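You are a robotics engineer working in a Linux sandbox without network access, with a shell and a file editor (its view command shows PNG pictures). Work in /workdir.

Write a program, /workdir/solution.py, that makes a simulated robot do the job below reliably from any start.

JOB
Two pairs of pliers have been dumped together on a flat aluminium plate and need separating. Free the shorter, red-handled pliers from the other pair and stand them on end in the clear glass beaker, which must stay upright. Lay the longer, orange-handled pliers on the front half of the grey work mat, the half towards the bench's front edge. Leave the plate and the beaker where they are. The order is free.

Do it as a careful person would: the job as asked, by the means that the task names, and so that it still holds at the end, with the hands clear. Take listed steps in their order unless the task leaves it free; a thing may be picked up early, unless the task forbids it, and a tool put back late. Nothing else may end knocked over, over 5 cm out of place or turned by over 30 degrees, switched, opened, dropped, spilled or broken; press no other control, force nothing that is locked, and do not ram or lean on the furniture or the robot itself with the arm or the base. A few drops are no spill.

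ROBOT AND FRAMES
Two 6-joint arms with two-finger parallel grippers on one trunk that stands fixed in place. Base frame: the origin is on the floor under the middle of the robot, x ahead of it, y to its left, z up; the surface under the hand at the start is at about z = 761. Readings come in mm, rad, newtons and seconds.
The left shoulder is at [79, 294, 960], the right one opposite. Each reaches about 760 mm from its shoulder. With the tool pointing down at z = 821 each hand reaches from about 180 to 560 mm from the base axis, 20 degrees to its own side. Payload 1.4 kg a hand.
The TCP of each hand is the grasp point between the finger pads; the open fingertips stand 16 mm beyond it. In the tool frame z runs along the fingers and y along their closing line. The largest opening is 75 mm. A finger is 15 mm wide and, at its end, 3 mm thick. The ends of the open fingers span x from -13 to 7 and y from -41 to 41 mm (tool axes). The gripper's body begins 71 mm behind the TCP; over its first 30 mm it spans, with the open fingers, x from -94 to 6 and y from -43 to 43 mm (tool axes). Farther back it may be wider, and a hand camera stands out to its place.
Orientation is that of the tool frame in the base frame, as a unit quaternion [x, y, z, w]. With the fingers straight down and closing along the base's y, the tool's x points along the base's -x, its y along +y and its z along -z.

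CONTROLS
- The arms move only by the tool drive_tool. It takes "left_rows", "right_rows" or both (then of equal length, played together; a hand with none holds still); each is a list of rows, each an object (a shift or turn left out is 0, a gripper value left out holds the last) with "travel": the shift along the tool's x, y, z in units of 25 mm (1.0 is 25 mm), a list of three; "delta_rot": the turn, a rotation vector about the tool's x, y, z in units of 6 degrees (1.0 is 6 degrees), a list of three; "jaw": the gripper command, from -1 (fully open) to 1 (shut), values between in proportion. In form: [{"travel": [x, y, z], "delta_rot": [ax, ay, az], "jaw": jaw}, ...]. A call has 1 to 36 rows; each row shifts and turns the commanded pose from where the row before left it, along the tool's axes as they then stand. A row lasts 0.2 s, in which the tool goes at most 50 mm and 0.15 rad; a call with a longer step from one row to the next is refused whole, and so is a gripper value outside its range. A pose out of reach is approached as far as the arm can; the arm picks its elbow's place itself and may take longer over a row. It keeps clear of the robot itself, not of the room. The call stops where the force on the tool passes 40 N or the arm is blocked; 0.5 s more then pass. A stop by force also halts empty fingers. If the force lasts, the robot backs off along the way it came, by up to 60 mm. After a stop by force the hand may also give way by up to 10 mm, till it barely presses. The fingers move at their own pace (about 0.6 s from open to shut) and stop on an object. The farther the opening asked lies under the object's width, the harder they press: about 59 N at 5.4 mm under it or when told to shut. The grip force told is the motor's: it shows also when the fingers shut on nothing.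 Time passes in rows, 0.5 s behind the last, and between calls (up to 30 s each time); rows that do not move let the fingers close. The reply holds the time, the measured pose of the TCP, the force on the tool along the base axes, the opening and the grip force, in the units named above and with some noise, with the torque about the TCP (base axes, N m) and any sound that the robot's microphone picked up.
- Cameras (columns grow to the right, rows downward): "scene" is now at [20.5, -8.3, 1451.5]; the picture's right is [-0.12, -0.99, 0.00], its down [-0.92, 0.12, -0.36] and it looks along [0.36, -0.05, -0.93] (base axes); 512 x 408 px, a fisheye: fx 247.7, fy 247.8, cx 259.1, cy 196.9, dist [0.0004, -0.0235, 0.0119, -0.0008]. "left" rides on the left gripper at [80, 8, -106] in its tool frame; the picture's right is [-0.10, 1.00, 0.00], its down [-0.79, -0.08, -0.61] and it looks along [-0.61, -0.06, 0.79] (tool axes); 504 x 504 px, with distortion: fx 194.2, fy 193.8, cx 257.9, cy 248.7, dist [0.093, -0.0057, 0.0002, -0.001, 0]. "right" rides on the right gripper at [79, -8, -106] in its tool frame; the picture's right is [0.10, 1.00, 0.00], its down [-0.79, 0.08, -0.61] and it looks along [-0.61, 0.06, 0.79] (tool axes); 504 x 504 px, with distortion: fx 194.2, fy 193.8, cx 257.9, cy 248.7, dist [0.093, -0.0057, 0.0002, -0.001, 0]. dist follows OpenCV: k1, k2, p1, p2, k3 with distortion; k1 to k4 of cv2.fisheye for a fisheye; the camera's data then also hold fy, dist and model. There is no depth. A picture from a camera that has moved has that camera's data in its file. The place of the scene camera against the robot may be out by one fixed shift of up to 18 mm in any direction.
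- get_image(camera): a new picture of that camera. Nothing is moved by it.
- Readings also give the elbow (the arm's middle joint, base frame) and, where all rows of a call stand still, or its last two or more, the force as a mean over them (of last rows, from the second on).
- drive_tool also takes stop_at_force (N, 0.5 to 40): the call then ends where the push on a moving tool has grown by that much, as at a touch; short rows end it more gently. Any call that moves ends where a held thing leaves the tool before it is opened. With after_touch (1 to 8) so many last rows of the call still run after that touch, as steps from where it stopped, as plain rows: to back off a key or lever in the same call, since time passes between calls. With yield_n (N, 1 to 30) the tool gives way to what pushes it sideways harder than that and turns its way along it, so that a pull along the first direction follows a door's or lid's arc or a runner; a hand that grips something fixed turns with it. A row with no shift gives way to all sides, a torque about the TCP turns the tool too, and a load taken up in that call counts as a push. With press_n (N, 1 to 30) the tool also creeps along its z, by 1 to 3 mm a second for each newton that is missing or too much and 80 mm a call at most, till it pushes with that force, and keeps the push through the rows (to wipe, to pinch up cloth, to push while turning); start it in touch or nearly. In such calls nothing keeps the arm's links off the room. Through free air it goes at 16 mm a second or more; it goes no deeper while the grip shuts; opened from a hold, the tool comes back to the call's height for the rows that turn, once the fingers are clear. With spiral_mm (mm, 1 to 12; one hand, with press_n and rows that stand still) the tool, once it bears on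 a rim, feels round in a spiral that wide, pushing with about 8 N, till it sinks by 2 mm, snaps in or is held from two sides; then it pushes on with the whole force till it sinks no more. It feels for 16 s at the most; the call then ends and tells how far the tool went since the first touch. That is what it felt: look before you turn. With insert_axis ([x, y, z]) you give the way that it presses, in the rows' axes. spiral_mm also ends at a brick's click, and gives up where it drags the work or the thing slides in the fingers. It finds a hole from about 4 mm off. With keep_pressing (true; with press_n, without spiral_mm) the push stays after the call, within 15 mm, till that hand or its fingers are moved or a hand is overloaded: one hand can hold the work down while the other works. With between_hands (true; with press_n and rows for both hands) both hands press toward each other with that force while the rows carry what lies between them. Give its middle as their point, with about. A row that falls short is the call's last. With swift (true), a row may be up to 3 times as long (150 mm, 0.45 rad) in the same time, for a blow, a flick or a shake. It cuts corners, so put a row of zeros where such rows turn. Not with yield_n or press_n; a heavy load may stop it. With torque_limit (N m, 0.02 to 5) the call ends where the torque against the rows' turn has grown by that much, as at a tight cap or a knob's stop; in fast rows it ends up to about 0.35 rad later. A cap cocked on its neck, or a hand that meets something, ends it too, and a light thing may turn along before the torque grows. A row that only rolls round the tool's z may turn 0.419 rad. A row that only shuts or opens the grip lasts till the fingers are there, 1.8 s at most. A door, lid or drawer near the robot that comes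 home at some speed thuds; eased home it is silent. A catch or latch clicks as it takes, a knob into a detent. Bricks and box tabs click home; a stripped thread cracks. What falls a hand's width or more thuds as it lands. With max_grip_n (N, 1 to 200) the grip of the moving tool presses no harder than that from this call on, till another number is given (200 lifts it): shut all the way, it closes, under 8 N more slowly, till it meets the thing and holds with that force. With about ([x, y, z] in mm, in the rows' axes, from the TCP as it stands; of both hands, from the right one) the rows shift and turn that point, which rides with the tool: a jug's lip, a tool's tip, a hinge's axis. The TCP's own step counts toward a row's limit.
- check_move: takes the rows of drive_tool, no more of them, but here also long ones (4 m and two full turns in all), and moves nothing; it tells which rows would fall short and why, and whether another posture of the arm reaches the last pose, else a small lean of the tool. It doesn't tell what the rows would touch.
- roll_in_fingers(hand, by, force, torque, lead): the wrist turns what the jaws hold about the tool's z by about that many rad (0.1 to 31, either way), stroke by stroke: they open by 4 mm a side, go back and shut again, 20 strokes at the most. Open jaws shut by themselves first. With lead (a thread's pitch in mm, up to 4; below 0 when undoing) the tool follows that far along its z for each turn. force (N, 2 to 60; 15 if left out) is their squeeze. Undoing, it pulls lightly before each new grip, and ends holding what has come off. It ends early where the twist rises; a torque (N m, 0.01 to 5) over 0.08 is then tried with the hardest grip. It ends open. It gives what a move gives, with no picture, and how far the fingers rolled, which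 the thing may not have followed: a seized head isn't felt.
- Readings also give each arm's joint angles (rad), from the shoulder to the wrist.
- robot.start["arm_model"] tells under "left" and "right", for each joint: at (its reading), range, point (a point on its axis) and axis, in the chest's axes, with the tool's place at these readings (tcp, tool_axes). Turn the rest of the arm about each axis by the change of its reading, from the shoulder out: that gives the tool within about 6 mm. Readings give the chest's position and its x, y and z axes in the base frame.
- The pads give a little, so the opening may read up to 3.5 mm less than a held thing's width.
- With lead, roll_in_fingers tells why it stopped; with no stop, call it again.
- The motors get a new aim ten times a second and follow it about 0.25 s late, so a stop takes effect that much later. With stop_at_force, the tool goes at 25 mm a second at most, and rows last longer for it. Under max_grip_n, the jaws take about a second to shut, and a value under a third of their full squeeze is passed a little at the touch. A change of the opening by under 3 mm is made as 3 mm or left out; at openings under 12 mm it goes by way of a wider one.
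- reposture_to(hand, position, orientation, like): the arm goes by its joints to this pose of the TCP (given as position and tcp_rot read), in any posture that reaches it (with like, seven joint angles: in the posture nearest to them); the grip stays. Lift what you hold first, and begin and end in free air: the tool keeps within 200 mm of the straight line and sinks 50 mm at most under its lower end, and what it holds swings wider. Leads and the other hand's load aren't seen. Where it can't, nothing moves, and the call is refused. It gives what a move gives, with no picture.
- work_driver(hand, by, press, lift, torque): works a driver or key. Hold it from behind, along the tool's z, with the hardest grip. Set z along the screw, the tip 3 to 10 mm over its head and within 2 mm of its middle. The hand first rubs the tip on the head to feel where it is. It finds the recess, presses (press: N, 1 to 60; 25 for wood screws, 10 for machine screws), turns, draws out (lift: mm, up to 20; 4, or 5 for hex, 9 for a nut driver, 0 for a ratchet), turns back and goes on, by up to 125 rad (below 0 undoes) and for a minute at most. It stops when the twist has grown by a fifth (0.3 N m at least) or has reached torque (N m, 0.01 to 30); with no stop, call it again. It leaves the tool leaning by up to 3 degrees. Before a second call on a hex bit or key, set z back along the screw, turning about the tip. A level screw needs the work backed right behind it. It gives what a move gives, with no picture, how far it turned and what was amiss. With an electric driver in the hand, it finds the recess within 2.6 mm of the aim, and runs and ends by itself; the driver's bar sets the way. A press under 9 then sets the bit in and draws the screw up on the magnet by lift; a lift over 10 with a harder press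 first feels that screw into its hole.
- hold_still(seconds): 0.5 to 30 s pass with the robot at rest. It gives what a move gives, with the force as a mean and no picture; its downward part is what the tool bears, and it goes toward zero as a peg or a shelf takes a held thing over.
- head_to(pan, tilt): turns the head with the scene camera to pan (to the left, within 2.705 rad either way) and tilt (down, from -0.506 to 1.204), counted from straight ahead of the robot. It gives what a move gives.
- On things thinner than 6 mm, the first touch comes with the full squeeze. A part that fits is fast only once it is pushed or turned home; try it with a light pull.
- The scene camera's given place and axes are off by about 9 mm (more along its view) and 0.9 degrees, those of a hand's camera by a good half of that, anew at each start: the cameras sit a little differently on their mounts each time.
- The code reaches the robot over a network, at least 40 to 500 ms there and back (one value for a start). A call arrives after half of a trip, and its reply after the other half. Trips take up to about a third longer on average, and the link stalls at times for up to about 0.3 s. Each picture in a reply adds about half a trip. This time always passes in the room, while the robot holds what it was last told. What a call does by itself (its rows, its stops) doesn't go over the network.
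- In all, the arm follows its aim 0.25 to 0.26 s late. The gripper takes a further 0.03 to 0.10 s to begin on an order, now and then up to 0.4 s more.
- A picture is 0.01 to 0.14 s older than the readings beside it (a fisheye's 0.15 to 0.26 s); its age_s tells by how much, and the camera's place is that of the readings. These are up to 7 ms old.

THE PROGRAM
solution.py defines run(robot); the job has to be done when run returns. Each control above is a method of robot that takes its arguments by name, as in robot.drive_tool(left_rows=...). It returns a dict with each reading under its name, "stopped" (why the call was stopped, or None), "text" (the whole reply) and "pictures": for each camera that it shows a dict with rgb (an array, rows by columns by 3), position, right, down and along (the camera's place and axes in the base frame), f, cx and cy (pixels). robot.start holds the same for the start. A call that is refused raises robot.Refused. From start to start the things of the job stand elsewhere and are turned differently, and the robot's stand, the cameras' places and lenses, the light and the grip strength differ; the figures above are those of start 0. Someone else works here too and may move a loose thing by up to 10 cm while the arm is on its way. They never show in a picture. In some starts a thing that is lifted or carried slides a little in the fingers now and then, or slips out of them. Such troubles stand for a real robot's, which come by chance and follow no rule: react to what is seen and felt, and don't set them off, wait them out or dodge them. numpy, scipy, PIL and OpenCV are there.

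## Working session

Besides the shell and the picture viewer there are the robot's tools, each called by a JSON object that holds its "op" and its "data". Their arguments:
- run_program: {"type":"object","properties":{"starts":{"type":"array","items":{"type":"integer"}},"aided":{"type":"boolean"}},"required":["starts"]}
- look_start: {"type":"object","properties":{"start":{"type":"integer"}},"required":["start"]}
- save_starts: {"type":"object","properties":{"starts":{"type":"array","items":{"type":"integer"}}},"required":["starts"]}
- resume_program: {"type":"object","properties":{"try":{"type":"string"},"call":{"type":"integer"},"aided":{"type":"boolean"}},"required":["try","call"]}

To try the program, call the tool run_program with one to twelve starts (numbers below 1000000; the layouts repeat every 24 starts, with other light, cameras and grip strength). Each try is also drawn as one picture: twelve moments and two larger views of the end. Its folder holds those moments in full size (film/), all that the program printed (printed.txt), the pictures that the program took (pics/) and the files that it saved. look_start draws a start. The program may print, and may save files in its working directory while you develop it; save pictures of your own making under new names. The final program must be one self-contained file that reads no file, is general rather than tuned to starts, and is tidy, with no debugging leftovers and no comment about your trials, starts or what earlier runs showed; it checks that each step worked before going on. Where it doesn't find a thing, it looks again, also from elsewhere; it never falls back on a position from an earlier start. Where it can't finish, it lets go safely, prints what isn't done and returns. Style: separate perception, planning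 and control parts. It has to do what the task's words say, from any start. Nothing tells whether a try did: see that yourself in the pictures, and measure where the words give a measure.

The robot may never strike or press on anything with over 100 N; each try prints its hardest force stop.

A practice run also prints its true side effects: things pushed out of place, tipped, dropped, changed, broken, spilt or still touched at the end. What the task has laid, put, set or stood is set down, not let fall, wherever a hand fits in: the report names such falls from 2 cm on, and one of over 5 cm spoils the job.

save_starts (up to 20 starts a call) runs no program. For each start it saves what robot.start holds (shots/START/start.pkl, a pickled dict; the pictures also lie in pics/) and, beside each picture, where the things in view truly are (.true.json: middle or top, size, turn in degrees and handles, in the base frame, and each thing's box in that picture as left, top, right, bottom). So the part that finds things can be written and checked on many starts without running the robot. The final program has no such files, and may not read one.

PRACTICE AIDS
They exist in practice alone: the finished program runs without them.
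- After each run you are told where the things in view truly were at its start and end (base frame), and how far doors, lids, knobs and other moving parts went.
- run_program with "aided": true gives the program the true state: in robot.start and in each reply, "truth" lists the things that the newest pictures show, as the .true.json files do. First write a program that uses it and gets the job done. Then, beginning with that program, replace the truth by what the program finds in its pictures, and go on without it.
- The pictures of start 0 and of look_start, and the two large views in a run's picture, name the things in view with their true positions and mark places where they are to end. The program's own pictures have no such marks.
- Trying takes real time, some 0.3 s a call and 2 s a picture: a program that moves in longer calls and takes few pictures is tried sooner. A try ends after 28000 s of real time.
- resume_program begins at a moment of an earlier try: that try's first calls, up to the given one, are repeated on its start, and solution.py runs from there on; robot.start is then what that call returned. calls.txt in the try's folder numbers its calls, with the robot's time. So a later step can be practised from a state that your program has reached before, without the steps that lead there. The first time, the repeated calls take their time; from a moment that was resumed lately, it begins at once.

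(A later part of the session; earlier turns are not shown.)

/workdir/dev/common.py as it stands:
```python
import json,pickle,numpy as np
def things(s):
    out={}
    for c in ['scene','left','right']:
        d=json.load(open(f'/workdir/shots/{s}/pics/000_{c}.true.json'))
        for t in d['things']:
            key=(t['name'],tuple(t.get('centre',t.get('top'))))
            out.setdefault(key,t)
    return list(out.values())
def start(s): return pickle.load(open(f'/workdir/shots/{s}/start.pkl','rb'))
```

View /workdir/dev/scenes0.png

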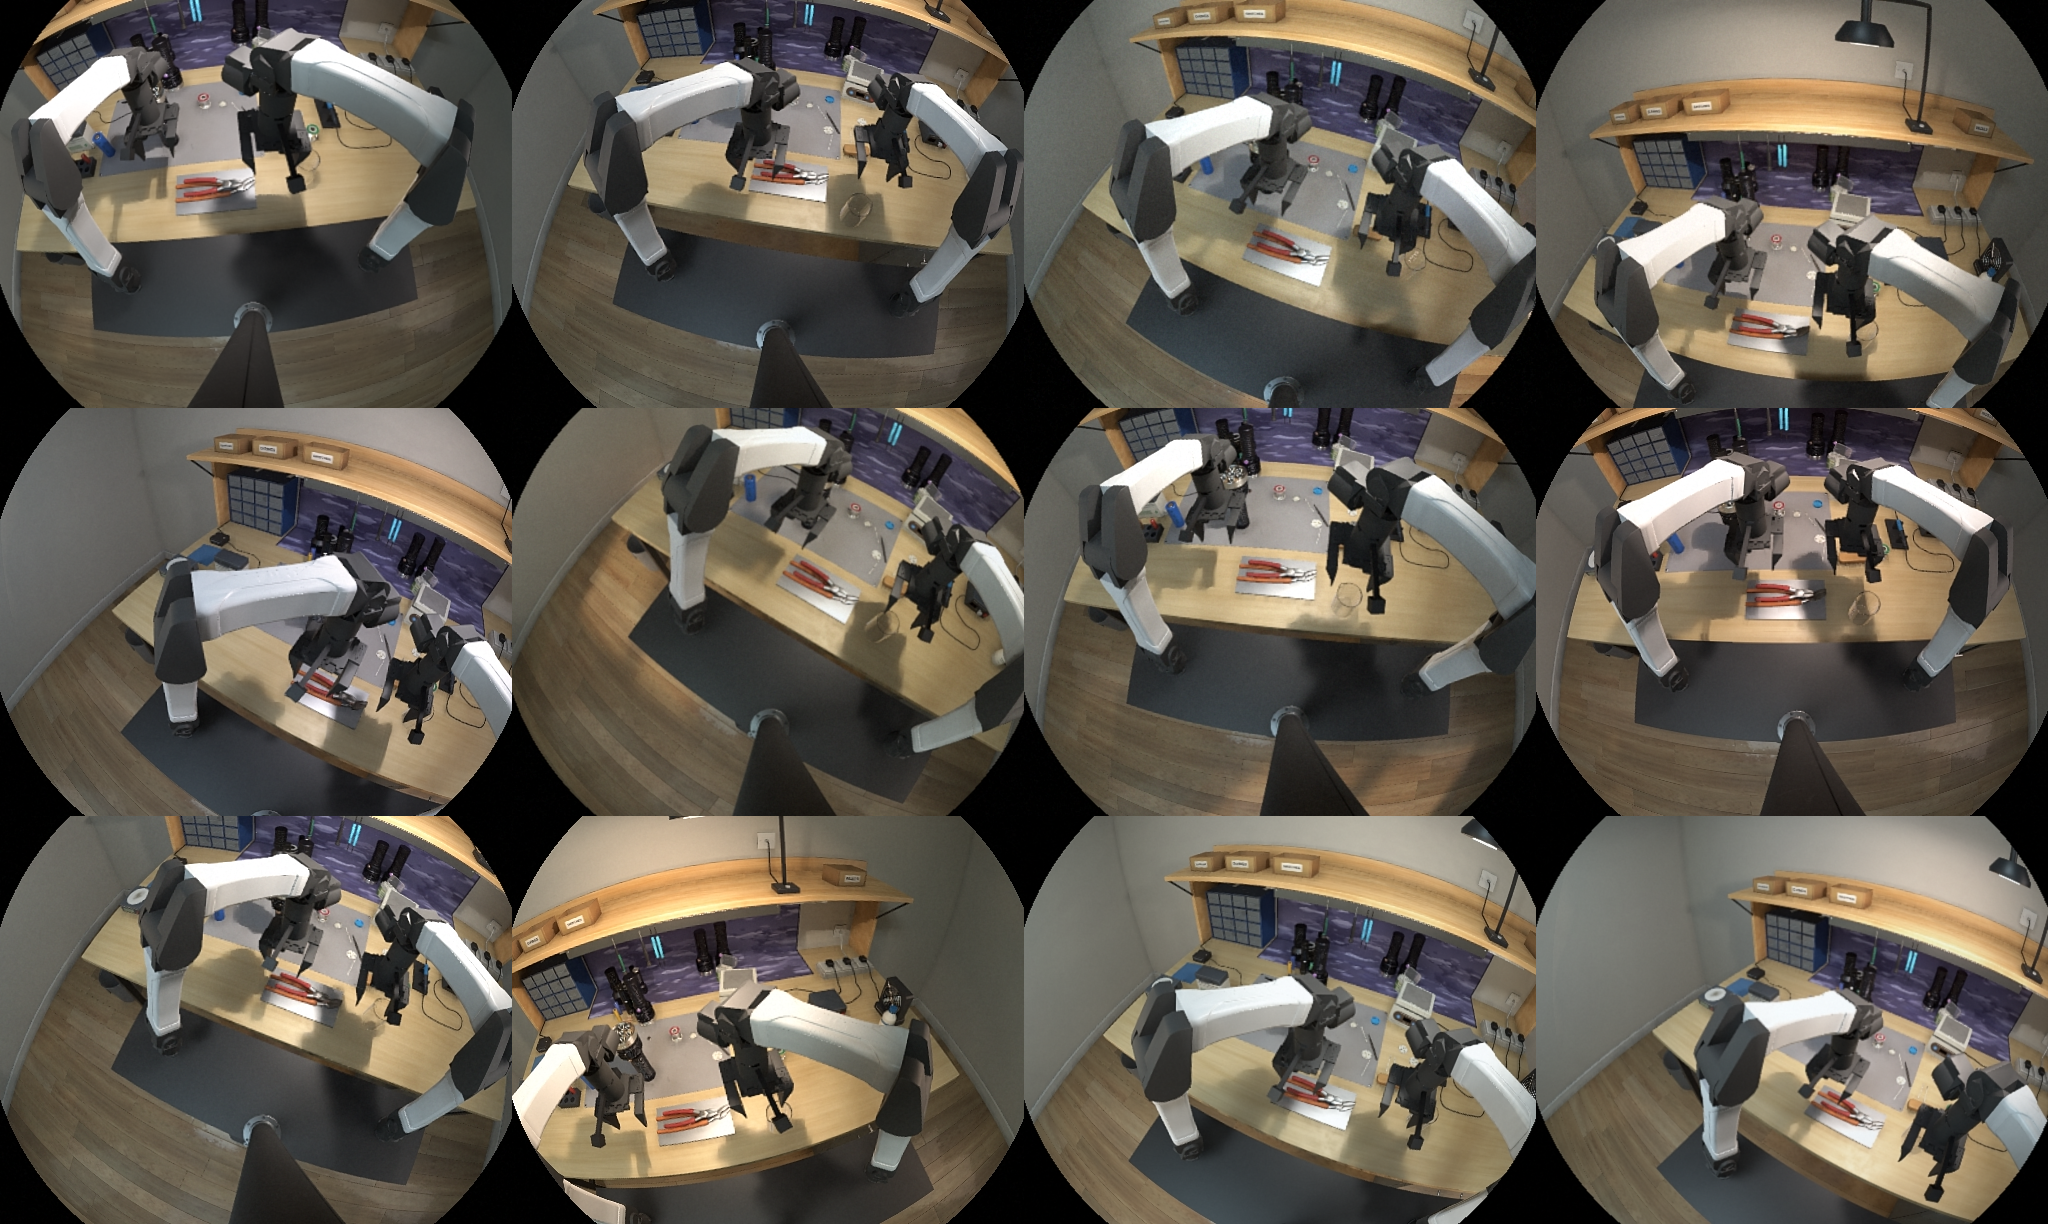

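```bash
cd /workdir/dev; python3 -c "
from common import *
from collections import defaultdict
D=defaultdict(list)
for s in range(24):
    T=things(s)
    p=[t for t in T if t['name'].startswith('alum')][0]['centre']
    for t in T:
        c=t.get('centre',t.get('top'))
        D[t['name']].append((s,int(c[0]-p[0]+320),int(c[1]-p[1]+80),int(c[2]),t.get('size'),t.get('yaw')))
for n,l in D.items():
    print(n,l[0][4], sorted(set((a[1],a[2],a[3]) for a in l)))
print([(a[0],a[1],a[2]) for a in D['big fan flashlight']])
"
python3 -c "
from PIL import Image
im=Image.open('../shots/0/pics/000_left.png').crop((20,60,280,230)).resize((1300,850),Image.LANCZOS); im.save('a.png')
"
```

```text
pliers [173.0, 40.0, 16.0] [(320, 85, 789)]
water pump pliers [243.0, 58.0, 17.0] [(320, 79, 777)]
grey work mat [540.0, 190.0] [(530, 215, 762)]
big fan flashlight button None [(490, 238, 910)]
big fan flashlight [90.0, 91.0, 230.0] [(523, 228, 882)]
aluminium cooling plate [240.0, 130.0, 8.0] [(320, 80, 765)]
lab beaker [75.0, 71.0, 95.0] [(221, -125, 808), (227, -240, 808), (231, -159, 808), (240, -141, 808), (244, -126, 808), (254, -168, 808), (270, -143, 808), (286, -187, 808), (287, -137, 808), (291, -186, 808), (296, -114, 808), (297, -316, 808), (305, -240, 808), (306, -254, 808), (317, -197, 808), (332, -158, 808), (344, -114, 808), (347, -146, 808), (349, -256, 808), (350, -191, 808), (350, -167, 808), (357, -188, 808), (362, -206, 808), (382, -278, 808)]
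big fan flashlight tail cap [57.0, 57.0, 21.0] [(524, 228, 772)]
nail brush [95.0, 36.0, 34.0] [(460, -135, 778)]
cotton swab [76.0, 5.0, 5.0] [(495, -45, 764), (542, -144, 763), (546, -122, 763), (638, -5, 764)]
battery pack [42.0, 42.0, 108.0] [(520, 475, 816)]
led board [38.0, 38.0, 3.0] [(550, -35, 764), (590, -220, 762)]
solder spool [46.0, 41.0, 43.0] [(491, -246, 782), (673, 109, 783)]
beaker [47.0, 47.0] [(221, -123, 765), (226, -238, 765), (233, -159, 765), (239, -139, 765), (243, -127, 765), (255, -170, 765), (271, -144, 765), (288, -186, 765), (288, -135, 765), (291, -184, 765), (295, -115, 765), (299, -317, 765), (303, -240, 765), (331, -156, 765), (344, -116, 765), (346, -148, 765), (348, -168, 765), (350, -258, 765), (357, -186, 765), (362, -208, 765), (383, -276, 765)]
fine tweezers arm None [(584, -54, 765)]
fine tweezers [120.0, 9.0, 1.0] [(593, -49, 763)]
battery cell [18.0, 18.0, 69.0] [(482, 556, 799)]
big fan flashlight cooling fan None [(487, 239, 940)]
soldering iron [182.0, 15.0, 15.0] [(594, -330, 807)]
[(0, 523, 228), (1, 523, 228), (2, 523, 228), (3, 523, 228), (4, 523, 228), (5, 523, 228), (6, 523, 228), (7, 523, 228), (8, 523, 228), (9, 523, 228), (10, 523, 228), (11, 523, 228), (12, 523, 228), (13, 523, 228), (14, 523, 228), (15, 523, 228), (16, 523, 228), (17, 523, 228), (18, 523, 228), (19, 523, 228), (20, 523, 228), (21, 523, 228), (22, 523, 228), (23, 523, 228)]
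```

View /workdir/dev/a.png

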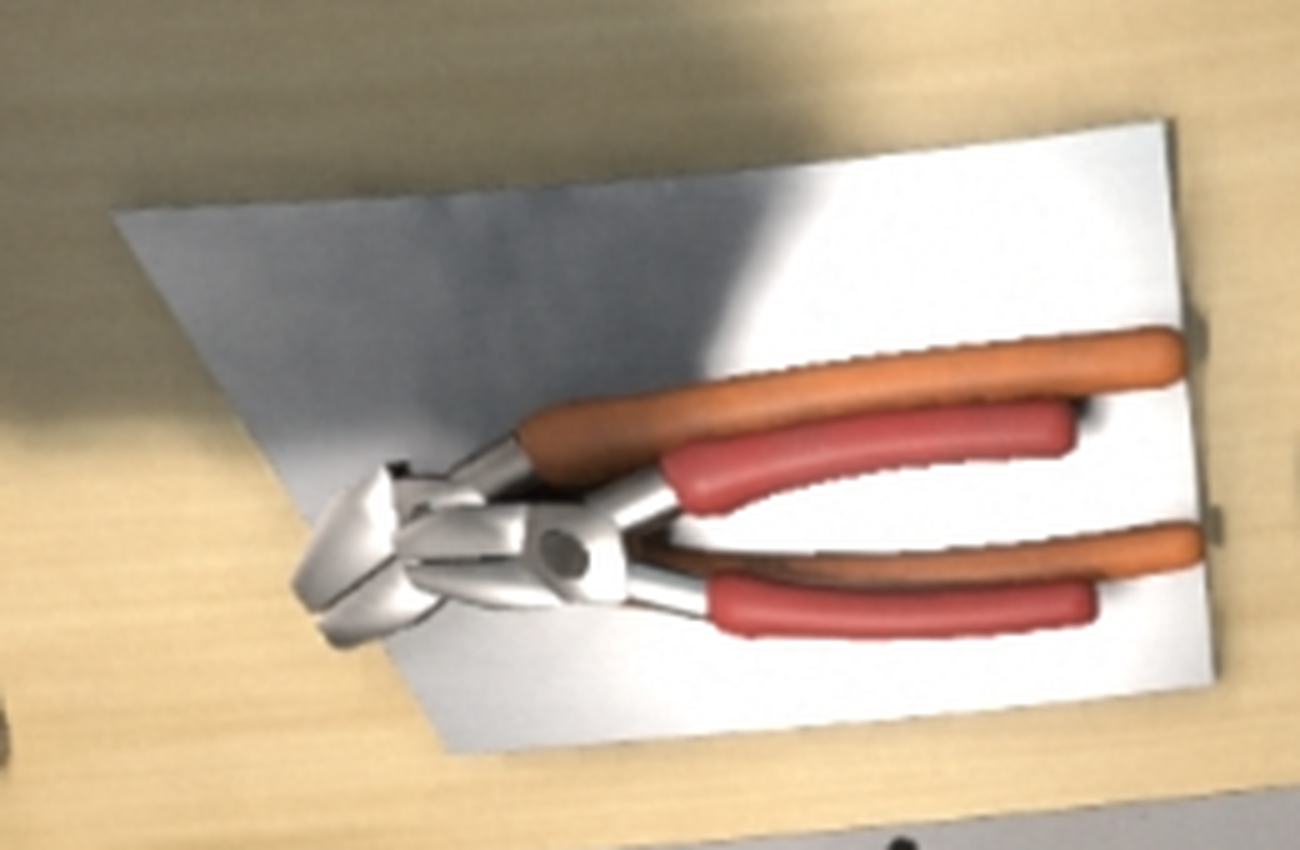

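```bash
cd /workdir/dev; cat > kin.py <<'E'
import numpy as np
from scipy.spatial.transform import Rotation as Rot
from scipy.optimize import least_squares
def rodr(w):
    a=np.linalg.norm(w)
    if a<1e-12: return np.eye(3)
    k=w/a; K=np.array([[0,-k[2],k[1]],[k[2],0,-k[0]],[-k[1],k[0],0]])
    return np.eye(3)+np.sin(a)*K+(1-np.cos(a))*K@K
class Arm:
    def __init__(s,start,side):
        m=start['arm_model'][side]; keep=[0,1,3,4,5,6]
        o=np.array(start['chest position']); A=np.array(start['chest axes']).T
        s.at=np.array(m['at'])[keep]; s.rng=np.array(m['range'])[keep]
        s.pt=np.array(m['point'])[keep]@A.T+o; s.ax=np.array(m['axis'])[keep]@A.T
        s.ax/=np.linalg.norm(s.ax,axis=1)[:,None]
        s.p0=A@np.array(m['tcp'])+o; s.R0=Rot.from_matrix(A@np.array(m['tool_axes']).T).as_matrix()
    def fk(s,q):
        R=np.eye(3); t=np.zeros(3); P=[];W=[]
        for i in range(6):
            P.append(R@s.pt[i]+t); W.append(R@s.ax[i])
            Ri=rodr(s.ax[i]*(q[i]-s.at[i])); t=t+R@(s.pt[i]-Ri@s.pt[i]); R=R@Ri
        return R@s.p0+t,R@s.R0,np.array(P),np.array(W)
    def ik(s,p,R,q0=None,it=40):
        q=np.array(s.at if q0 is None else q0,float)
        for _ in range(it):
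            pp,RR,P,W=s.fk(q)
            e=np.r_[p-pp,200*Rot.from_matrix(R@RR.T).as_rotvec()]
            if np.linalg.norm(e)<0.2: break
            J=np.vstack([np.cross(W,pp-P).T,200*W.T])
            dq=J.T@np.linalg.solve(J@J.T+25*np.eye(6),e)
            m=np.abs(dq).max()
            if m>0.4: dq*=0.4/m
            q=np.clip(q+dq,s.rng[:,0],s.rng[:,1])
        return q,np.linalg.norm(e)
    def margin(s,q): return min((q-s.rng[:,0]).min(),(s.rng[:,1]-q).min())
E
cat > k1.py <<'E'
from kin import *; from common import *
np.set_printoptions(precision=2,suppress=True,linewidth=200)
st=start(0); A={h:Arm(st,h) for h in['left','right']}
s5=start(5)
for h in A:
    q=np.array(s5[h+'_joint angles'])[[0,1,3,4,5,6]]
    p,R,P,W=A[h].fk(q); print(p,s5[h+'_position']); print((P-p)@R)
def tool(head,th,opt,close):
    # head: unit dir of pliers' head ; close: closing dir ; th lean of z toward the head
    head=np.array(head,float); n=np.array(close,float)
    z=np.cos(th)*n+np.sin(th)*head
    x=(np.cos(th)*head-np.sin(th)*n)*(1 if opt=='B' else -1)
    return np.c_[x,np.cross(z,x),z]
print('grasp')
for h in A:
  for opt in 'AB':
    for th in [0,15,30]:
        ms=[]
        for x in (320,370,420):
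            for y in (70,120,170):
                R=tool([0,-1,0],np.radians(th),opt,[0,0,-1])
                best=-1
                for z in (800,):
                    for r0 in (-1.5,0,1.5):
                        q0=A[h].at.copy(); q0[5]=r0
                        q,e=A[h].ik(np.array([x,y,z]),R,q0)
                        if e<1: best=max(best,A[h].margin(q))
                ms.append(best)
        print(h,opt,th,np.array(ms))
print('insert')
B=[[t for t in things(s) if t['name']=='lab beaker'][0]['centre'] for s in range(24)]
for h in A:
  for opt in 'AB':
    for th in [0,15,30,45]:
        row=[]
        for az in range(-180,180,30):
            n=[np.cos(np.radians(az)),np.sin(np.radians(az)),0]
            R=tool([0,0,-1],np.radians(th),opt,n); c=0
            for b in B[::2]:
                ok=True
                for z in (885,1000):
                    g=False
                    for r0 in (-1.5,1.5):
                        q0=A[h].at.copy(); q0[5]=r0
                        q,e=A[h].ik(np.array([b[0],b[1],z]),R,q0,25)
                        if e<1 and A[h].margin(q)>0.08: g=True;break
                    ok&=g
                    if not ok: break
                c+=ok
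            row.append(c)
        print(h,opt,th,row)
print(list(range(-180,180,30)))
E
time python3 k1.py
```

```text
[348.31 187.7  957.95] [348.5, 187.4, 958.2]
[[ 288.48  112.4    36.9 ]
 [ 269.32  105.83   -3.86]
 [ 194.7    80.26 -255.82]
 [ -43.95   -0.16 -240.28]
 [ -81.35  -12.58 -166.24]
 [ -44.01    0.03 -130.97]]
[ 309.28 -122.95  957.85] [309.5, -123.0, 958.2]
[[ 249.49 -177.25   36.98]
 [ 232.3  -166.51   -3.81]
 [ 172.43 -128.19 -258.09]
 [ -43.72    0.58 -240.31]
 [ -77.96   20.3  -166.31]
 [ -44.      0.04 -131.01]]
grasp
left A 0 [0.79 0.86 0.91 0.7  0.78 0.83 0.59 0.67 0.74]
left A 15 [1.03 0.9  0.8  0.94 0.96 0.9  0.82 0.85 0.85]
left A 30 [0.85 0.75 0.7  1.05 0.95 0.8  1.02 0.9  0.76]
left B 0 [-1.    0.01  0.17 -1.    0.08  0.22  0.01  0.13  0.25]
left B 15 [-1.    0.13  0.31  0.04  0.18  0.34  0.09  0.22  0.36]
left B 30 [0.04 0.23 0.45 0.1  0.27 0.46 0.15 0.3  0.46]
right A 0 [-1 -1 -1 -1 -1 -1 -1 -1 -1]
right A 15 [-1 -1 -1 -1 -1 -1 -1 -1 -1]
right A 30 [-1 -1 -1 -1 -1 -1 -1 -1 -1]
right B 0 [ 0.44 -1.   -1.    0.27 -1.   -1.   -1.   -1.   -1.  ]
right B 15 [-1 -1 -1 -1 -1 -1 -1 -1 -1]
right B 30 [-1 -1 -1 -1 -1 -1 -1 -1 -1]
insert
left A 0 [0, 0, 0, 0, 0, 0, 0, 0, 0, 0, 0, 0]
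left A 15 [0, 0, 0, 0, 0, 0, 0, 0, 0, 0, 0, 0]
left A 30 [0, 0, 2, 0, 0, 0, 3, 0, 0, 0, 0, 0]
left A 45 [0, 0, 4, 0, 0, 0, 5, 0, 0, 0, 0, 0]
left B 0 [0, 0, 10, 12, 11, 12, 12, 0, 0, 0, 0, 0]
left B 15 [0, 0, 8, 12, 12, 12, 9, 0, 0, 0, 0, 0]
left B 30 [0, 0, 5, 11, 12, 12, 6, 0, 0, 0, 0, 0]
left B 45 [0, 0, 2, 6, 9, 7, 1, 0, 0, 0, 0, 0]
right A 0 [0, 0, 0, 0, 0, 0, 0, 0, 0, 0, 0, 0]
right A 15 [0, 0, 0, 0, 2, 6, 0, 0, 1, 6, 0, 0]
right A 30 [0, 0, 0, 0, 5, 7, 0, 0, 3, 9, 0, 0]
right A 45 [0, 0, 0, 0, 9, 7, 0, 0, 3, 12, 1, 0]
right B 0 [0, 0, 0, 0, 0, 0, 0, 0, 0, 0, 0, 0]
right B 15 [0, 0, 0, 0, 2, 11, 6, 5, 10, 3, 0, 0]
right B 30 [0, 0, 0, 0, 3, 12, 12, 11, 12, 8, 0, 0]
right B 45 [0, 0, 0, 0, 7, 12, 12, 12, 12, 10, 0, 0]
[-180, -150, -120, -90, -60, -30, 0, 30, 60, 90, 120, 150]
real	0m28.068s
user	0m28.007s
sys	0m0.100s
```

```bash
cd /workdir/dev
cat > explib.py <<'E'
import numpy as np, pickle, time
from scipy.spatial.transform import Rotation as Rot
np.set_printoptions(precision=2,suppress=True,linewidth=200)
def tool(az,lean=0,side=0):
    """tool x toward azimuth az (deg); z leans toward x by lean; side turns about x"""
    a=np.radians(az); x=np.array([np.cos(a),np.sin(a),0]); z=np.array([0,0,-1.])
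    R=np.c_[x,np.cross(z,x),z]
    return R@Rot.from_euler('y',lean,degrees=True).as_matrix()@Rot.from_euler('x',side,degrees=True).as_matrix()
class Ex:
    def __init__(s,robot):
        s.r=robot; s.last=robot.start; s.log=[]
        s.cmd={h:s.pose(h) for h in('left','right')}
    def pose(s,h): return np.array(s.last[h+'_position']),Rot.from_quat(s.last[h+'_tcp_rot']).as_matrix()
    def rows(s,h,p,R,step=30,rot=0.12,jaw=None):
        p0,R0=s.cmd[h]; p=np.array(p,float); w=Rot.from_matrix(R0.T@R).as_rotvec()
        n=max(1,int(np.ceil(max(np.linalg.norm(p-p0)/step,np.linalg.norm(w)/rot))))
        rows=[]
        for i in range(n):
            Ri=R0@Rot.from_rotvec(w*i/n).as_matrix()
            r={'travel':(Ri.T@(p-p0)/n/25).tolist(),'delta_rot':(np.degrees(w)/n/6).tolist()}
            if jaw is not None: r['jaw']=jaw
            rows.append(r)
        return rows
    def go(s,h,p,R=None,step=30,jaw=None,**kw):
        if R is None: R=s.cmd[h][1]
        rows=s.rows(h,p,R,step,jaw=jaw)
        for i in range(0,len(rows),36):
            s.last=s.r.drive_tool(**{h+'_rows':rows[i:i+36]},**kw)
        s.cmd[h]=(np.array(p,float),R)
        pp,RR=s.pose(h)
        print(h,'t',s.last['time'],'err',pp-p,np.degrees(Rot.from_matrix(RR@R.T).as_rotvec()),'F',s.last[h+'_wrist_force'],'w',s.last[h+'_gripper_width'],s.last['stopped'],list(s.last.get('pictures',{})),np.array(s.last[h+'_joint angles']))
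        return s.last
    def shot(s,c):
        s.last=s.r.get_image(camera=c); s.log.append((c,s.last)); return s.last
    def save(s):
        pickle.dump({'start':s.r.start,'log':s.log},open('log.pkl','wb'))
E
cat > e1.py <<'E'
def run(robot):
    e=Ex(robot); print(robot.start.keys())
    T={t['name']:t for t in (robot.start['truth']['things'] if isinstance(robot.start['truth'],dict) else robot.start['truth'])}
    c=np.array(T['aluminium cooling plate']['centre']); b=np.array(T['lab beaker']['centre'])
    r=robot.head_to(pan=0.0,tilt=1.05); print(r['text']); 
    e.go('right',[250,-400,1020],tool(170))
    e.go('left',[250,400,1020],tool(190))
    print(e.last['text'])
    e.go('left',[250,400,1020],tool(190))
    e.go('left',[250,400,1020],tool(190))
    e.shot('scene'); print(e.last['text'])
    e.go('left',[c[0]-20,c[1]+20,960],tool(180)); e.shot('left')
    e.go('left',[c[0]+30,c[1]+20,880],tool(180)); e.shot('left')
    e.go('left',[c[0]+30,c[1]+20,840],tool(180)); e.shot('left')
    e.go('left',[c[0]+60,c[1]-20,900],tool(180,-25)); e.shot('left')
    e.go('left',[c[0],c[1]+30,900],tool(240,10)); 
    e.go('left',[c[0],c[1]+50,900],tool(268,25)); e.shot('left')
    e.go('left',[c[0],c[1]+50,840],tool(268,25)); e.shot('left'); e.shot('scene')
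    e.go('left',[c[0],c[1]+50,900],tool(268,25));
    e.go('left',[c[0],c[1]+50,900],tool(180,0));
    e.go('left',[c[0],c[1]+30,900],tool(90,0)); e.shot('left')
    e.go('left',[c[0],c[1]+30,840],tool(90,0)); e.shot('left')
    e.go('left',[c[0],c[1]+30,960],tool(180,0))
    e.go('right',[b[0],b[1],960],tool(180)); e.shot('right')
    e.go('right',[b[0]-30,b[1]-100,900],tool(240,-10)); e.shot('right'); e.shot('scene')
    e.save()
E
cat explib.py e1.py > ../solution.py
```

```text
(no output)
```

{"op": "run_program", "data": {"starts": [5], "aided": true}}

```text
start 5: the program ran to its end; ended at 40 s after 32 calls; force stops 0; side effects: none; picture: runs/004_start5/film.png
truly, at the start (base frame, mm): pliers middle [370.0, 85.0, 789.0], turned -91.0 degrees; beaker top [338.0, -135.0, 765.0], turned 69.0 degrees; water pump pliers middle [370.0, 79.0, 777.0], turned -90.0 degrees; grey work mat top [580.0, 215.0, 762.0], turned -90.0 degrees; lab beaker middle [337.0, -137.0, 808.0], turned 69.0 degrees; big fan flashlight button middle [540.0, 238.0, 910.0], slid to -0.0 (shut 0.0, open 1.0); aluminium cooling plate middle [370.0, 80.0, 765.0], turned -90.0 degrees; big fan flashlight middle [573.0, 228.0, 882.0], turned 73.0 degrees; nail brush middle [510.0, -135.0, 778.0], turned -85.0 degrees; big fan flashlight tail cap middle [574.0, 228.0, 772.0], turned 73.0 degrees; solder spool middle [541.0, -246.0, 782.0], turned -60.0 degrees; cotton swab middle [545.0, -45.0, 764.0], turned -10.0 degrees; cotton swab middle [592.0, -144.0, 763.0], turned 4.0 degrees; cotton swab middle [596.0, -122.0, 763.0], turned -3.0 degrees; led board middle [600.0, -35.0, 764.0], turned -90.0 degrees; battery pack middle [570.0, 475.0, 816.0], turned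 60.0 degrees
truly, at the end (base frame, mm): pliers middle [370.0, 85.0, 789.0], turned -91.0 degrees; water pump pliers middle [370.0, 79.0, 777.0], turned -90.0 degrees; grey work mat top [580.0, 215.0, 762.0], turned -90.0 degrees; lab beaker middle [337.0, -137.0, 808.0], turned 69.0 degrees; aluminium cooling plate middle [370.0, 80.0, 765.0], turned -90.0 degrees; big fan flashlight middle [573.0, 228.0, 882.0], turned 73.0 degrees; nail brush middle [510.0, -135.0, 778.0], turned -85.0 degrees; solder spool middle [541.0, -246.0, 782.0], turned -60.0 degrees; big fan flashlight tail cap middle [574.0, 228.0, 772.0], turned 73.0 degrees; cotton swab middle [545.0, -45.0, 764.0], turned -10.0 degrees; cotton swab middle [592.0, -144.0, 763.0], turned 4.0 degrees; led board middle [600.0, -35.0, 764.0], turned -90.0 degrees; soldering iron middle [644.0, -330.0, 807.0], turned 0.0 degrees; cotton swab middle [596.0, -122.0, 763.0], turned -3.0 degrees; soldering iron cord middle [543.0, -450.0, 767.0]; led board middle [640.0, -220.0, 762.0], turned -10.0 degrees
truly, parts that move: big fan flashlight button slides from 0 (shut) to 1 (open) mm: -0 at the start, -0 to -0 on the way, -0 at the end; fine tweezers arm turns from 0 (shut) to 2 (open) degrees: -0 at the start, -0 to -0 on the way, -0 at the end; big fan flashlight cooling fan turns from 0 (shut) to 360 (open) degrees: -0 at the start, -0 to -0 on the way, -0 at the end
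ight_tcp_rot: [0.085, 0.996, -0.003, 0.001]
right_wrist_force: [-1.8, 3.0, -2.2]
right_torque: [-0.04, -0.02, -0.04]
right_gripper_width: 75.2
right_gripper_force: 0.1
right_joint angles: [-0.433, -0.054, 0.0, 1.723, 1.471, 1.574, -0.264]
right_elbow: [65.1, -302.0, 1223.9]
left joints allow a turn about the tool's z of: [1.92, -2.443]
chest position: [0.0, -0.1, 960.1]
chest axes: [[1.0, 0.0, 0.0], [0.0, 1.0, 0.0], [0.0, 0.0, 1.0]]
head pan, tilt: [-0.002, 1.051]
left t 7.4 err [ 0.1 -0.1 -4.7] [-0.3   0.78 -0.13] F [1.2, -0.1, -1.4] w 75.2 None [] [-0.43 -0.04  0.    1.73  1.47  1.57 -0.26]
left t 8.2 err [ 0.1 -0.1 -4.6] [-0.3   0.78 -0.13] F [1.1, -1.1, -1.7] w 75.2 None [] [-0.43 -0.04  0.    1.73  1.47  1.57 -0.26]
taken
left t 11.2 err [-1.2  1.4  1. ] [-0.23 -0.57 -0.34] F [-6.3, 4.1, -3.7] w 75.2 None [] [0.54 0.44 0.   1.36 1.33 1.57 0.53]
left t 12.9 err [-3.4  0.1  1.9] [-0.   -0.23  0.  ] F [-7.0, 2.7, -1.0] w 75.2 None [] [0.48 0.66 0.   1.34 1.14 1.57 0.48]
left t 14.1 err [ 2.  -2.9  4.7] [-0.34 -0.92  0.  ] F [-1.1, 0.4, 1.1] w 75.2 None [] [0.48 0.7  0.   1.41 1.01 1.57 0.48]
left t 15.7 err [-0.8  0.7 -5.4] [ 0.52  0.99 -0.24] F [0.6, 0.7, -0.8] w 75.2 None [] [0.61 0.5  0.   1.54 0.76 1.81 0.56]
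left t 18.5 err [ 1.1 -0.6 -4. ] [ 0.52 -0.19 -0.7 ] F [7.4, -4.3, 0.3] w 75.2 None [] [0.36 0.44 0.   1.67 1.07 1.41 1.39]
left t 20.1 err [ 0.1 -0.3 -3.2] [ 0.57  0.16 -0.61] F [4.8, -0.1, -0.2] w 75.2 None [] [0.19 0.27 0.   2.   0.81 1.15 1.73]
left t 21.4 err [ 2.3 -0.4  3. ] [ 0.23 -0.98 -0.52] F [0.9, -0.1, 2.7] w 75.2 None [] [0.19 0.38 0.   2.1  0.58 1.15 1.73]
left t 22.8 err [-2.9  0.7 -5.6] [ 0.57  0.35 -0.49] F [-0.6, -0.8, -2.3] w 75.2 None [] [0.19 0.26 0.   2.01 0.81 1.15 1.73]
left t 26.2 err [-0.8  0.9 -0.3] [-0.23  0.    0.46] F [0.1, 0.6, 0.4] w 75.2 None [] [0.45 0.49 0.   1.53 1.12 1.57 0.45]
left t 29.6 err [ 0.6  0.8 -2.8] [0.32 0.16 0.65] F [6.4, -3.6, 0.5] w 75.2 None [] [ 0.64  0.49  0.    1.55  1.11  1.57 -0.92]
left t 30.8 err [ 2.  -1.   5.2] [-0.65 -0.97  0.49] F [2.3, -2.3, 1.9] w 75.2 None [] [ 0.65  0.54  0.    1.69  0.9   1.57 -0.92]
left t 34.5 err [-1.2 -0.1 -6.6] [ 0.46  0.69 -0.46] F [-0.4, -0.1, -3.4] w 75.2 None [] [0.5  0.52 0.   1.27 1.36 1.57 0.49]
right t 37.1 err [ 0.  -1.4  0.6] [ 0.34 -0.   -0.23] F [-1.7, -2.1, -2.0] w 75.2 None [] [0.46 0.33 0.   1.51 1.29 1.57 0.47]
right t 39.7 err [ 0.9  0.5 -0.5] [-0.65  0.09 -0.05] F [5.5, 3.5, 1.4] w 75.2 None [] [ 0.3  -0.01  0.    2.14  0.89  1.46 -0.74]
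```

```bash
cd /workdir; ls runs/004_start5 runs/004_start5/pics; head -c 2500 runs/004_start5/printed.txt; cd dev; cat > mont.py <<'E'
import sys
from PIL import Image, ImageDraw
def mont(files,out,cols=3,scale=1.0,crop=None):
    ims=[Image.open(f).convert('RGB') for f in files]
    if crop: ims=[i.crop(crop) for i in ims]
    w=int(max(i.width for i in ims)*scale); h=int(max(i.height for i in ims)*scale)
    M=Image.new('RGB',(w*min(cols,len(ims)),h*((len(ims)+cols-1)//cols)))
    for k,(i,f) in enumerate(zip(ims,files)):
        i=i.resize((int(i.width*scale),int(i.height*scale)),Image.LANCZOS); ImageDraw.Draw(i).text((3,3),f.split('/')[-1],fill=(0,255,0))
        M.paste(i,((k%cols)*w,(k//cols)*h))
    M.save(out)
if __name__=='__main__':
    mont(sys.argv[4:],sys.argv[1],int(sys.argv[2]),float(sys.argv[3]))
E
python3 mont.py a.png 4 1 $(ls ../runs/004_start5/pics/*.png | tail -n 13 | grep -v 000_ | head -12)
```

```text
runs/004_start5:
calls.txt
film
film.png
log.pkl
pics
printed.txt
solution.py

runs/004_start5/pics:
000_left.json
000_left.png
000_right.json
000_right.png
000_scene.json
000_scene.png
007_scene.json
007_scene.png
009_left.json
009_left.png
011_left.json
011_left.png
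014_left.json
014_left.png
016_left.json
016_left.png
020_left.json
020_left.png
022_left.json
022_left.png
023_scene.json
023_scene.png
028_left.json
028_left.png
030_left.json
030_left.png
034_right.json
034_right.png
036_right.json
036_right.png
037_scene.json
037_scene.png
dict_keys(['stopped', 'text', 'time', 'left_position', 'left_tcp_rot', 'left_wrist_force', 'left_torque', 'left_gripper_width', 'left_gripper_force', 'left_joint angles', 'left_elbow', 'right_position', 'right_tcp_rot', 'right_wrist_force', 'right_torque', 'right_gripper_width', 'right_gripper_force', 'right_joint angles', 'right_elbow', 'chest position', 'chest axes', 'head pan, tilt', 'truth', 'pictures', 'arm_model'])
time: 1.5
left_position: [348.5, 187.7, 958.2]
left_tcp_rot: [0.0, 1.0, -0.003, 0.003]
left_wrist_force: [0.3, 0.2, -0.1]
left_torque: [-0.02, -0.04, 0.0]
left_gripper_width: 75.2
left_gripper_force: 0.0
left_joint angles: [0.325, 0.297, 0.0, 1.569, 1.269, 1.569, 0.325]
left_elbow: [152.0, 269.1, 1212.1]
right_position: [309.6, -123.0, 958.2]
right_tcp_rot: [-0.001, 1.0, 0.005, 0.0]
right_wrist_force: [-1.6, -1.7, 0.2]
right_torque: [0.0, -0.05, -0.02]
right_gripper_width: 75.2
right_gripper_force: 0.0
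right_joint angles: [0.539, 0.267, 0.0, 1.609, 1.26, 1.562, 0.538]
right_elbow: [136.8, -254.1, 1215.1]
chest position: [0.0, -0.1, 960.1]
chest axes: [[1.0, 0.0, 0.0], [0.0, 1.0, 0.0], [0.0, 0.0, 1.0]]
head pan, tilt: [-0.002, 1.051]
right t 4.1 err [-1.3 -0.2 -0.9] [-0.24 -0.09  0.24] F [-2.7, 2.1, -3.0] w 75.2 None [] [-0.43 -0.05  0.    1.72  1.47  1.57 -0.26]
left t 6.6 err [ 0.  -0.1 -4.7] [-0.3   0.78 -0.24] F [-0.4, -1.1, -2.0] w 75.2 None [] [-0.43 -0.04  0.    1.73  1.47  1.57 -0.26]
time: 6.6
left_position: [250.0, 399.9, 1015.3]
left_tcp_rot: [-0.085, 0.996, -0.002, -0.007]
left_wrist_force: [-0.4, -1.1, -2.0]
left_torque: [0.03, -0.05, 0.09]
left_gripper_width: 75.2
left_gripper_force: 0.1
left_joint angles: [-0.431, -0.038, 0.0, 1.726, 1.468, 1.571, -0.26]
left_elbow: [69.1, 304.2, 1224.0]
right_position: [248.8, -400.3, 1019.2]
right_tcp_rot: [0.085, 0.996, -0.003, 0.001]
right_wrist_force: [-1.8, 3.0, -2.2]
right_torque: [-0.04, -0.02, -0.04]
right_gripper_width: 75.2
right_gripper_force: 0.1
right_joint angles: [-0.433, -0.054, 0.0, 1.723, 1.471, 1.574, -0.264]
right_elbow: [65.1, -302.0, 1223.9]
left joints allow a turn about the tool's z of: [1.92, -2.443]
chest position: [0.0, -0.1, 960.1]
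chest axes: [[1.0, 0.0, 0.0], [0.0, 1.0, 0.0], [0.0, 0.0, 1.0]]
head pan, tilt: [-0.002, 1.051]
left t 7.4 err [ 0.1 -0.1 -4.7] [-0.3   0.78 -0.13] F [1.2, -0.1, -1.4] w 75.2 None [] [-0.43 -0.04  0.    1.73  1.47  1.57 -0.26]
left t 8.2 err [ 0.1 -0.1 -4.6] [-0.3   0.78 -0.13] F [1.1, -1.1, -1.7] w 75.2 None [] [-0.43 -0.04  0.    1.73
```

View /workdir/dev/a.png

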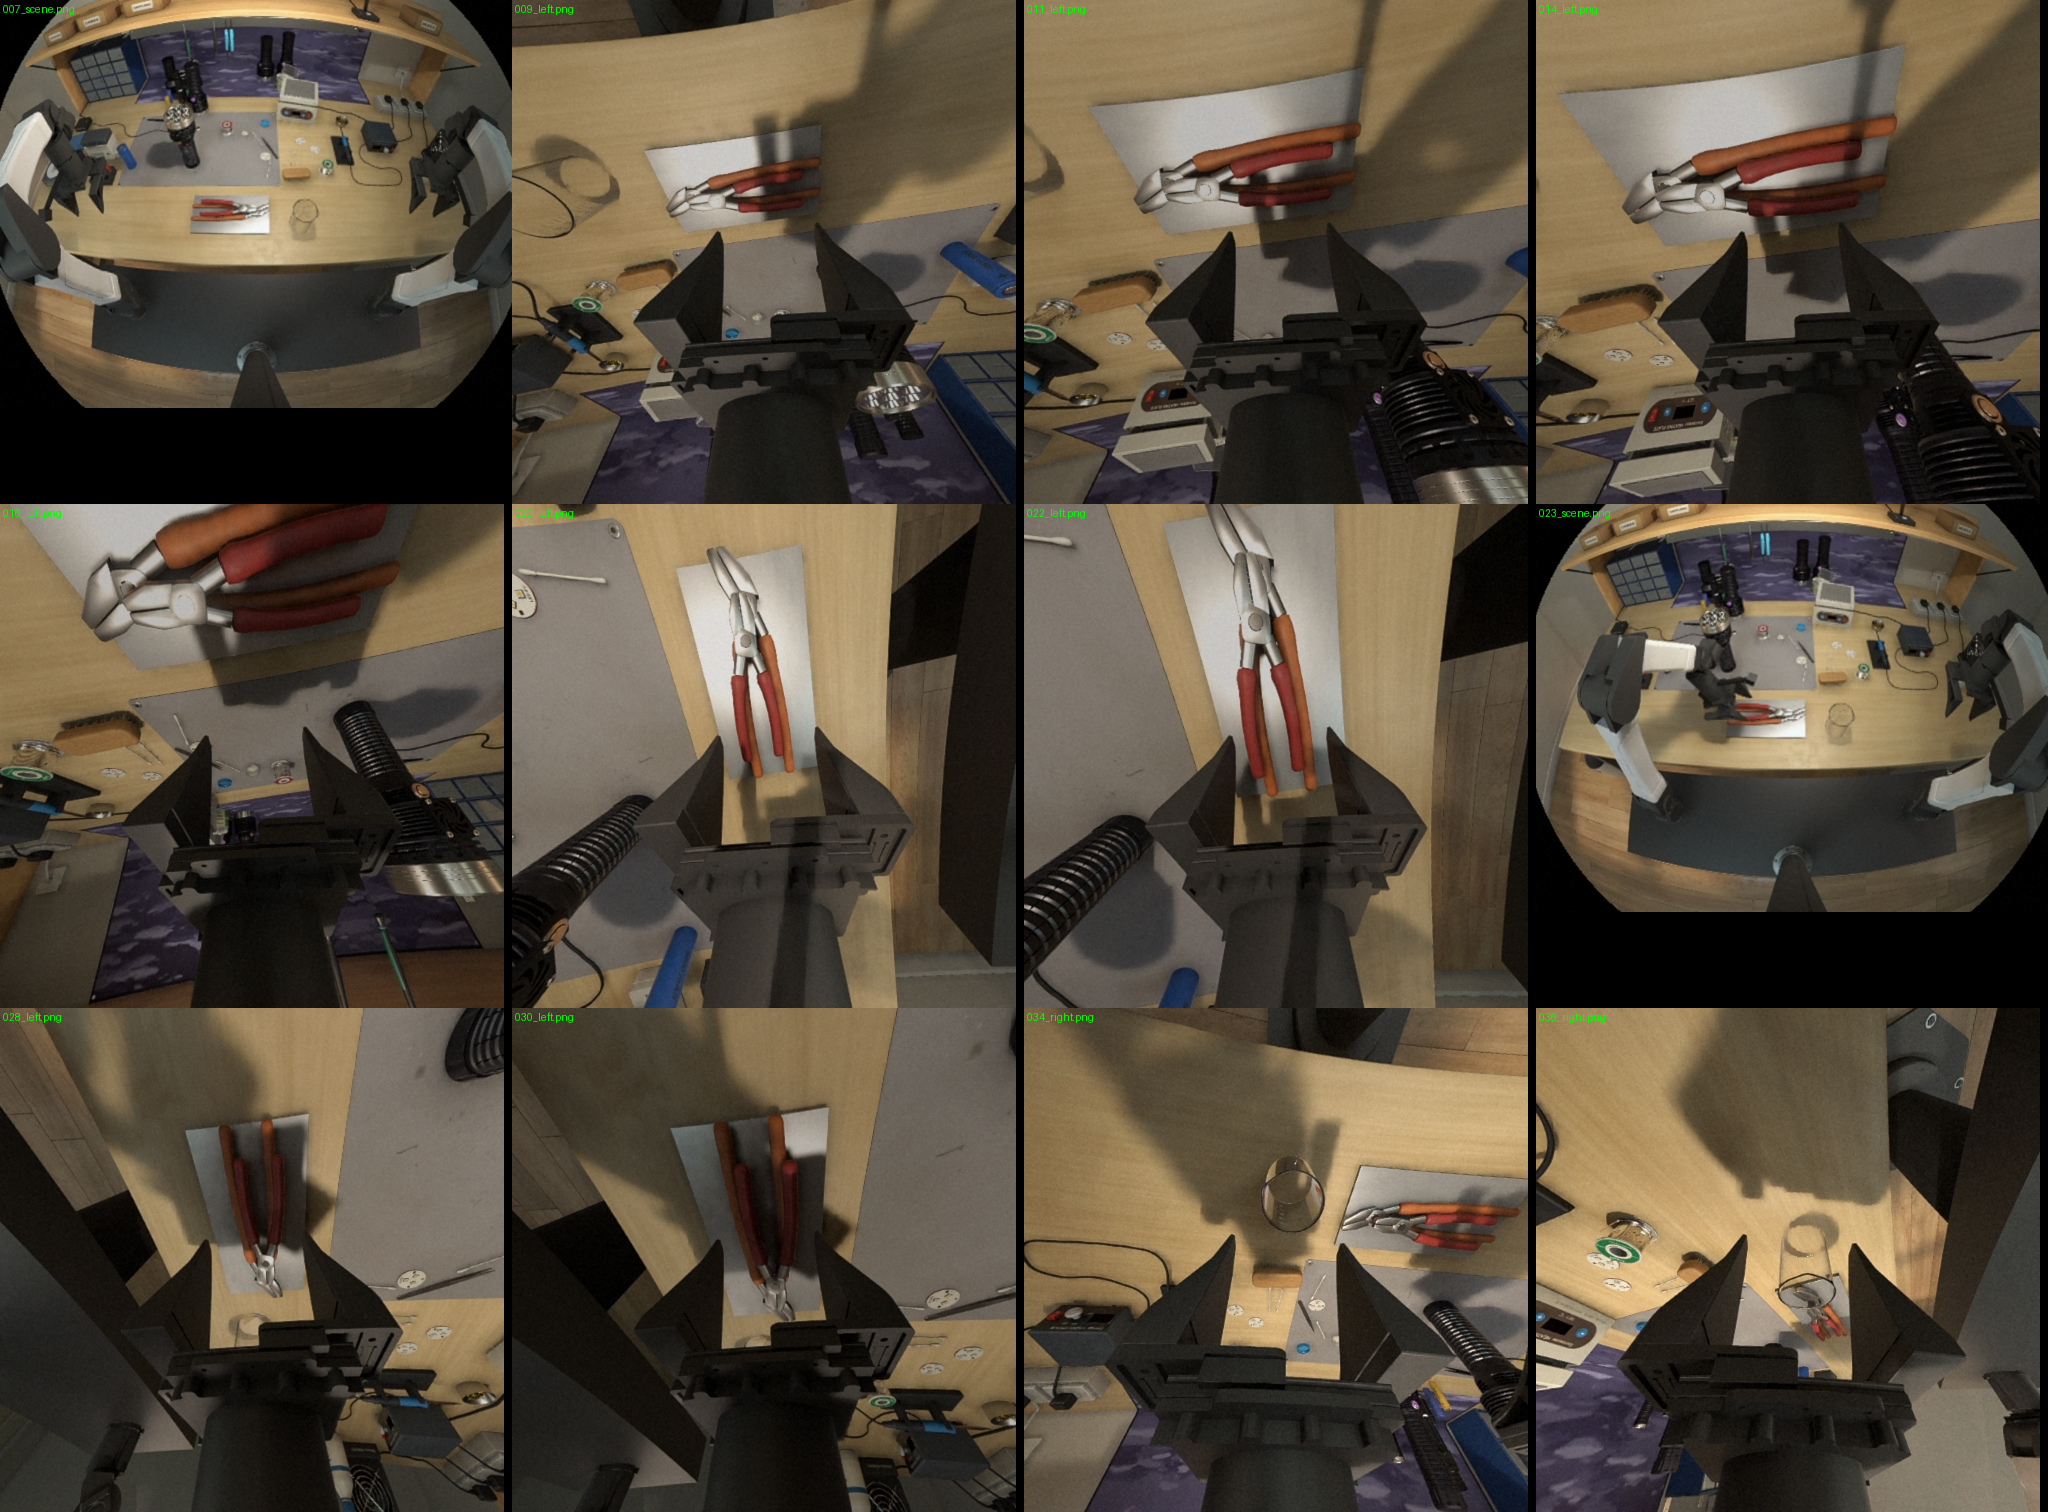

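```bash
cd /workdir/dev; cat > cam.py <<'E'
import numpy as np, cv2
from scipy.spatial.transform import Rotation as Rot
class Cam:
    def __init__(s,p):
        s.rgb=p['rgb']; s.c=np.array(p['position'],float)
        s.R=Rot.from_matrix(np.c_[p['right'],p['down'],p['along']]).as_matrix()
        s.K=np.array([[p['f'],0,p['cx']],[0,p.get('fy',p['f']),p['cy']],[0,0,1.]]); s.d=np.array(p['dist'],float); s.fish=p['model']=='fisheye'
    def proj(s,P):
        P=np.asarray(P,float); X=(P.reshape(-1,3)-s.c)@s.R; d=s.d
        if s.fish:
            r=np.hypot(X[:,0],X[:,1])+1e-9; t=np.arctan2(r,X[:,2]); t2=t*t
            k=t*(1+t2*(d[0]+t2*(d[1]+t2*(d[2]+t2*d[3]))))/r; x=X[:,0]*k; y=X[:,1]*k
        else:
            z=np.maximum(X[:,2],1e-3); a=X[:,0]/z; b=X[:,1]/z; r2=a*a+b*b
            k=1+r2*(d[0]+r2*(d[1]+r2*d[4])); x=a*k+2*d[2]*a*b+d[3]*(r2+2*a*a); y=b*k+d[2]*(r2+2*b*b)+2*d[3]*a*b
        return np.stack([x*s.K[0,0]+s.K[0,2],y*s.K[1,1]+s.K[1,2]],-1).reshape(P.shape[:-1]+(2,))
    def rays(s,uv):
        uv=np.asarray(uv,float).reshape(-1,1,2)
        n=(cv2.fisheye.undistortPoints(uv,s.K,s.d[:4]) if s.fish else cv2.undistortPointsIter(uv,s.K,s.d,None,None,(3,30,1e-6))).reshape(-1,2)
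        r=np.c_[n,np.ones(len(n))]@s.R.T; return r/np.linalg.norm(r,axis=1)[:,None]
    def ortho(s,x0,x1,y0,y1,z,res):
        X,Y=np.meshgrid(np.arange(x1,x0,-res),np.arange(y1,y0,-res),indexing='ij')
        uv=s.proj(np.stack([X,Y,np.full_like(X,z,dtype=float)],-1)).astype(np.float32)
        return cv2.remap(s.rgb,uv[...,0],uv[...,1],cv2.INTER_CUBIC)
E
cat > c1.py <<'E'
import pickle; from cam import *; from PIL import Image
L=pickle.load(open('../runs/004_start5/log.pkl','rb'))['log']
ims=[]
for c,r in L:
    C=Cam(r['pictures'][c])
    if c=='left':
        o=np.ascontiguousarray(C.ortho(270,470,-80,240,769,0.5))
        cv2.rectangle(o,(80,70),(560,330),(0,255,0),1); ims.append(o)
C=Cam(L[0][1]['pictures']['scene']); o=np.ascontiguousarray(C.ortho(270,470,-80,240,769,0.5)); cv2.rectangle(o,(80,70),(560,330),(0,255,0),1); ims.append(o)
Image.fromarray(np.vstack([np.hstack(ims[i:i+3]) for i in (0,3,6)])).save('a.png')
Image.fromarray(C.ortho(180,900,-450,600,762,0.8)).save('b.png')
E
python3 c1.py
```

```text
(no output)
```

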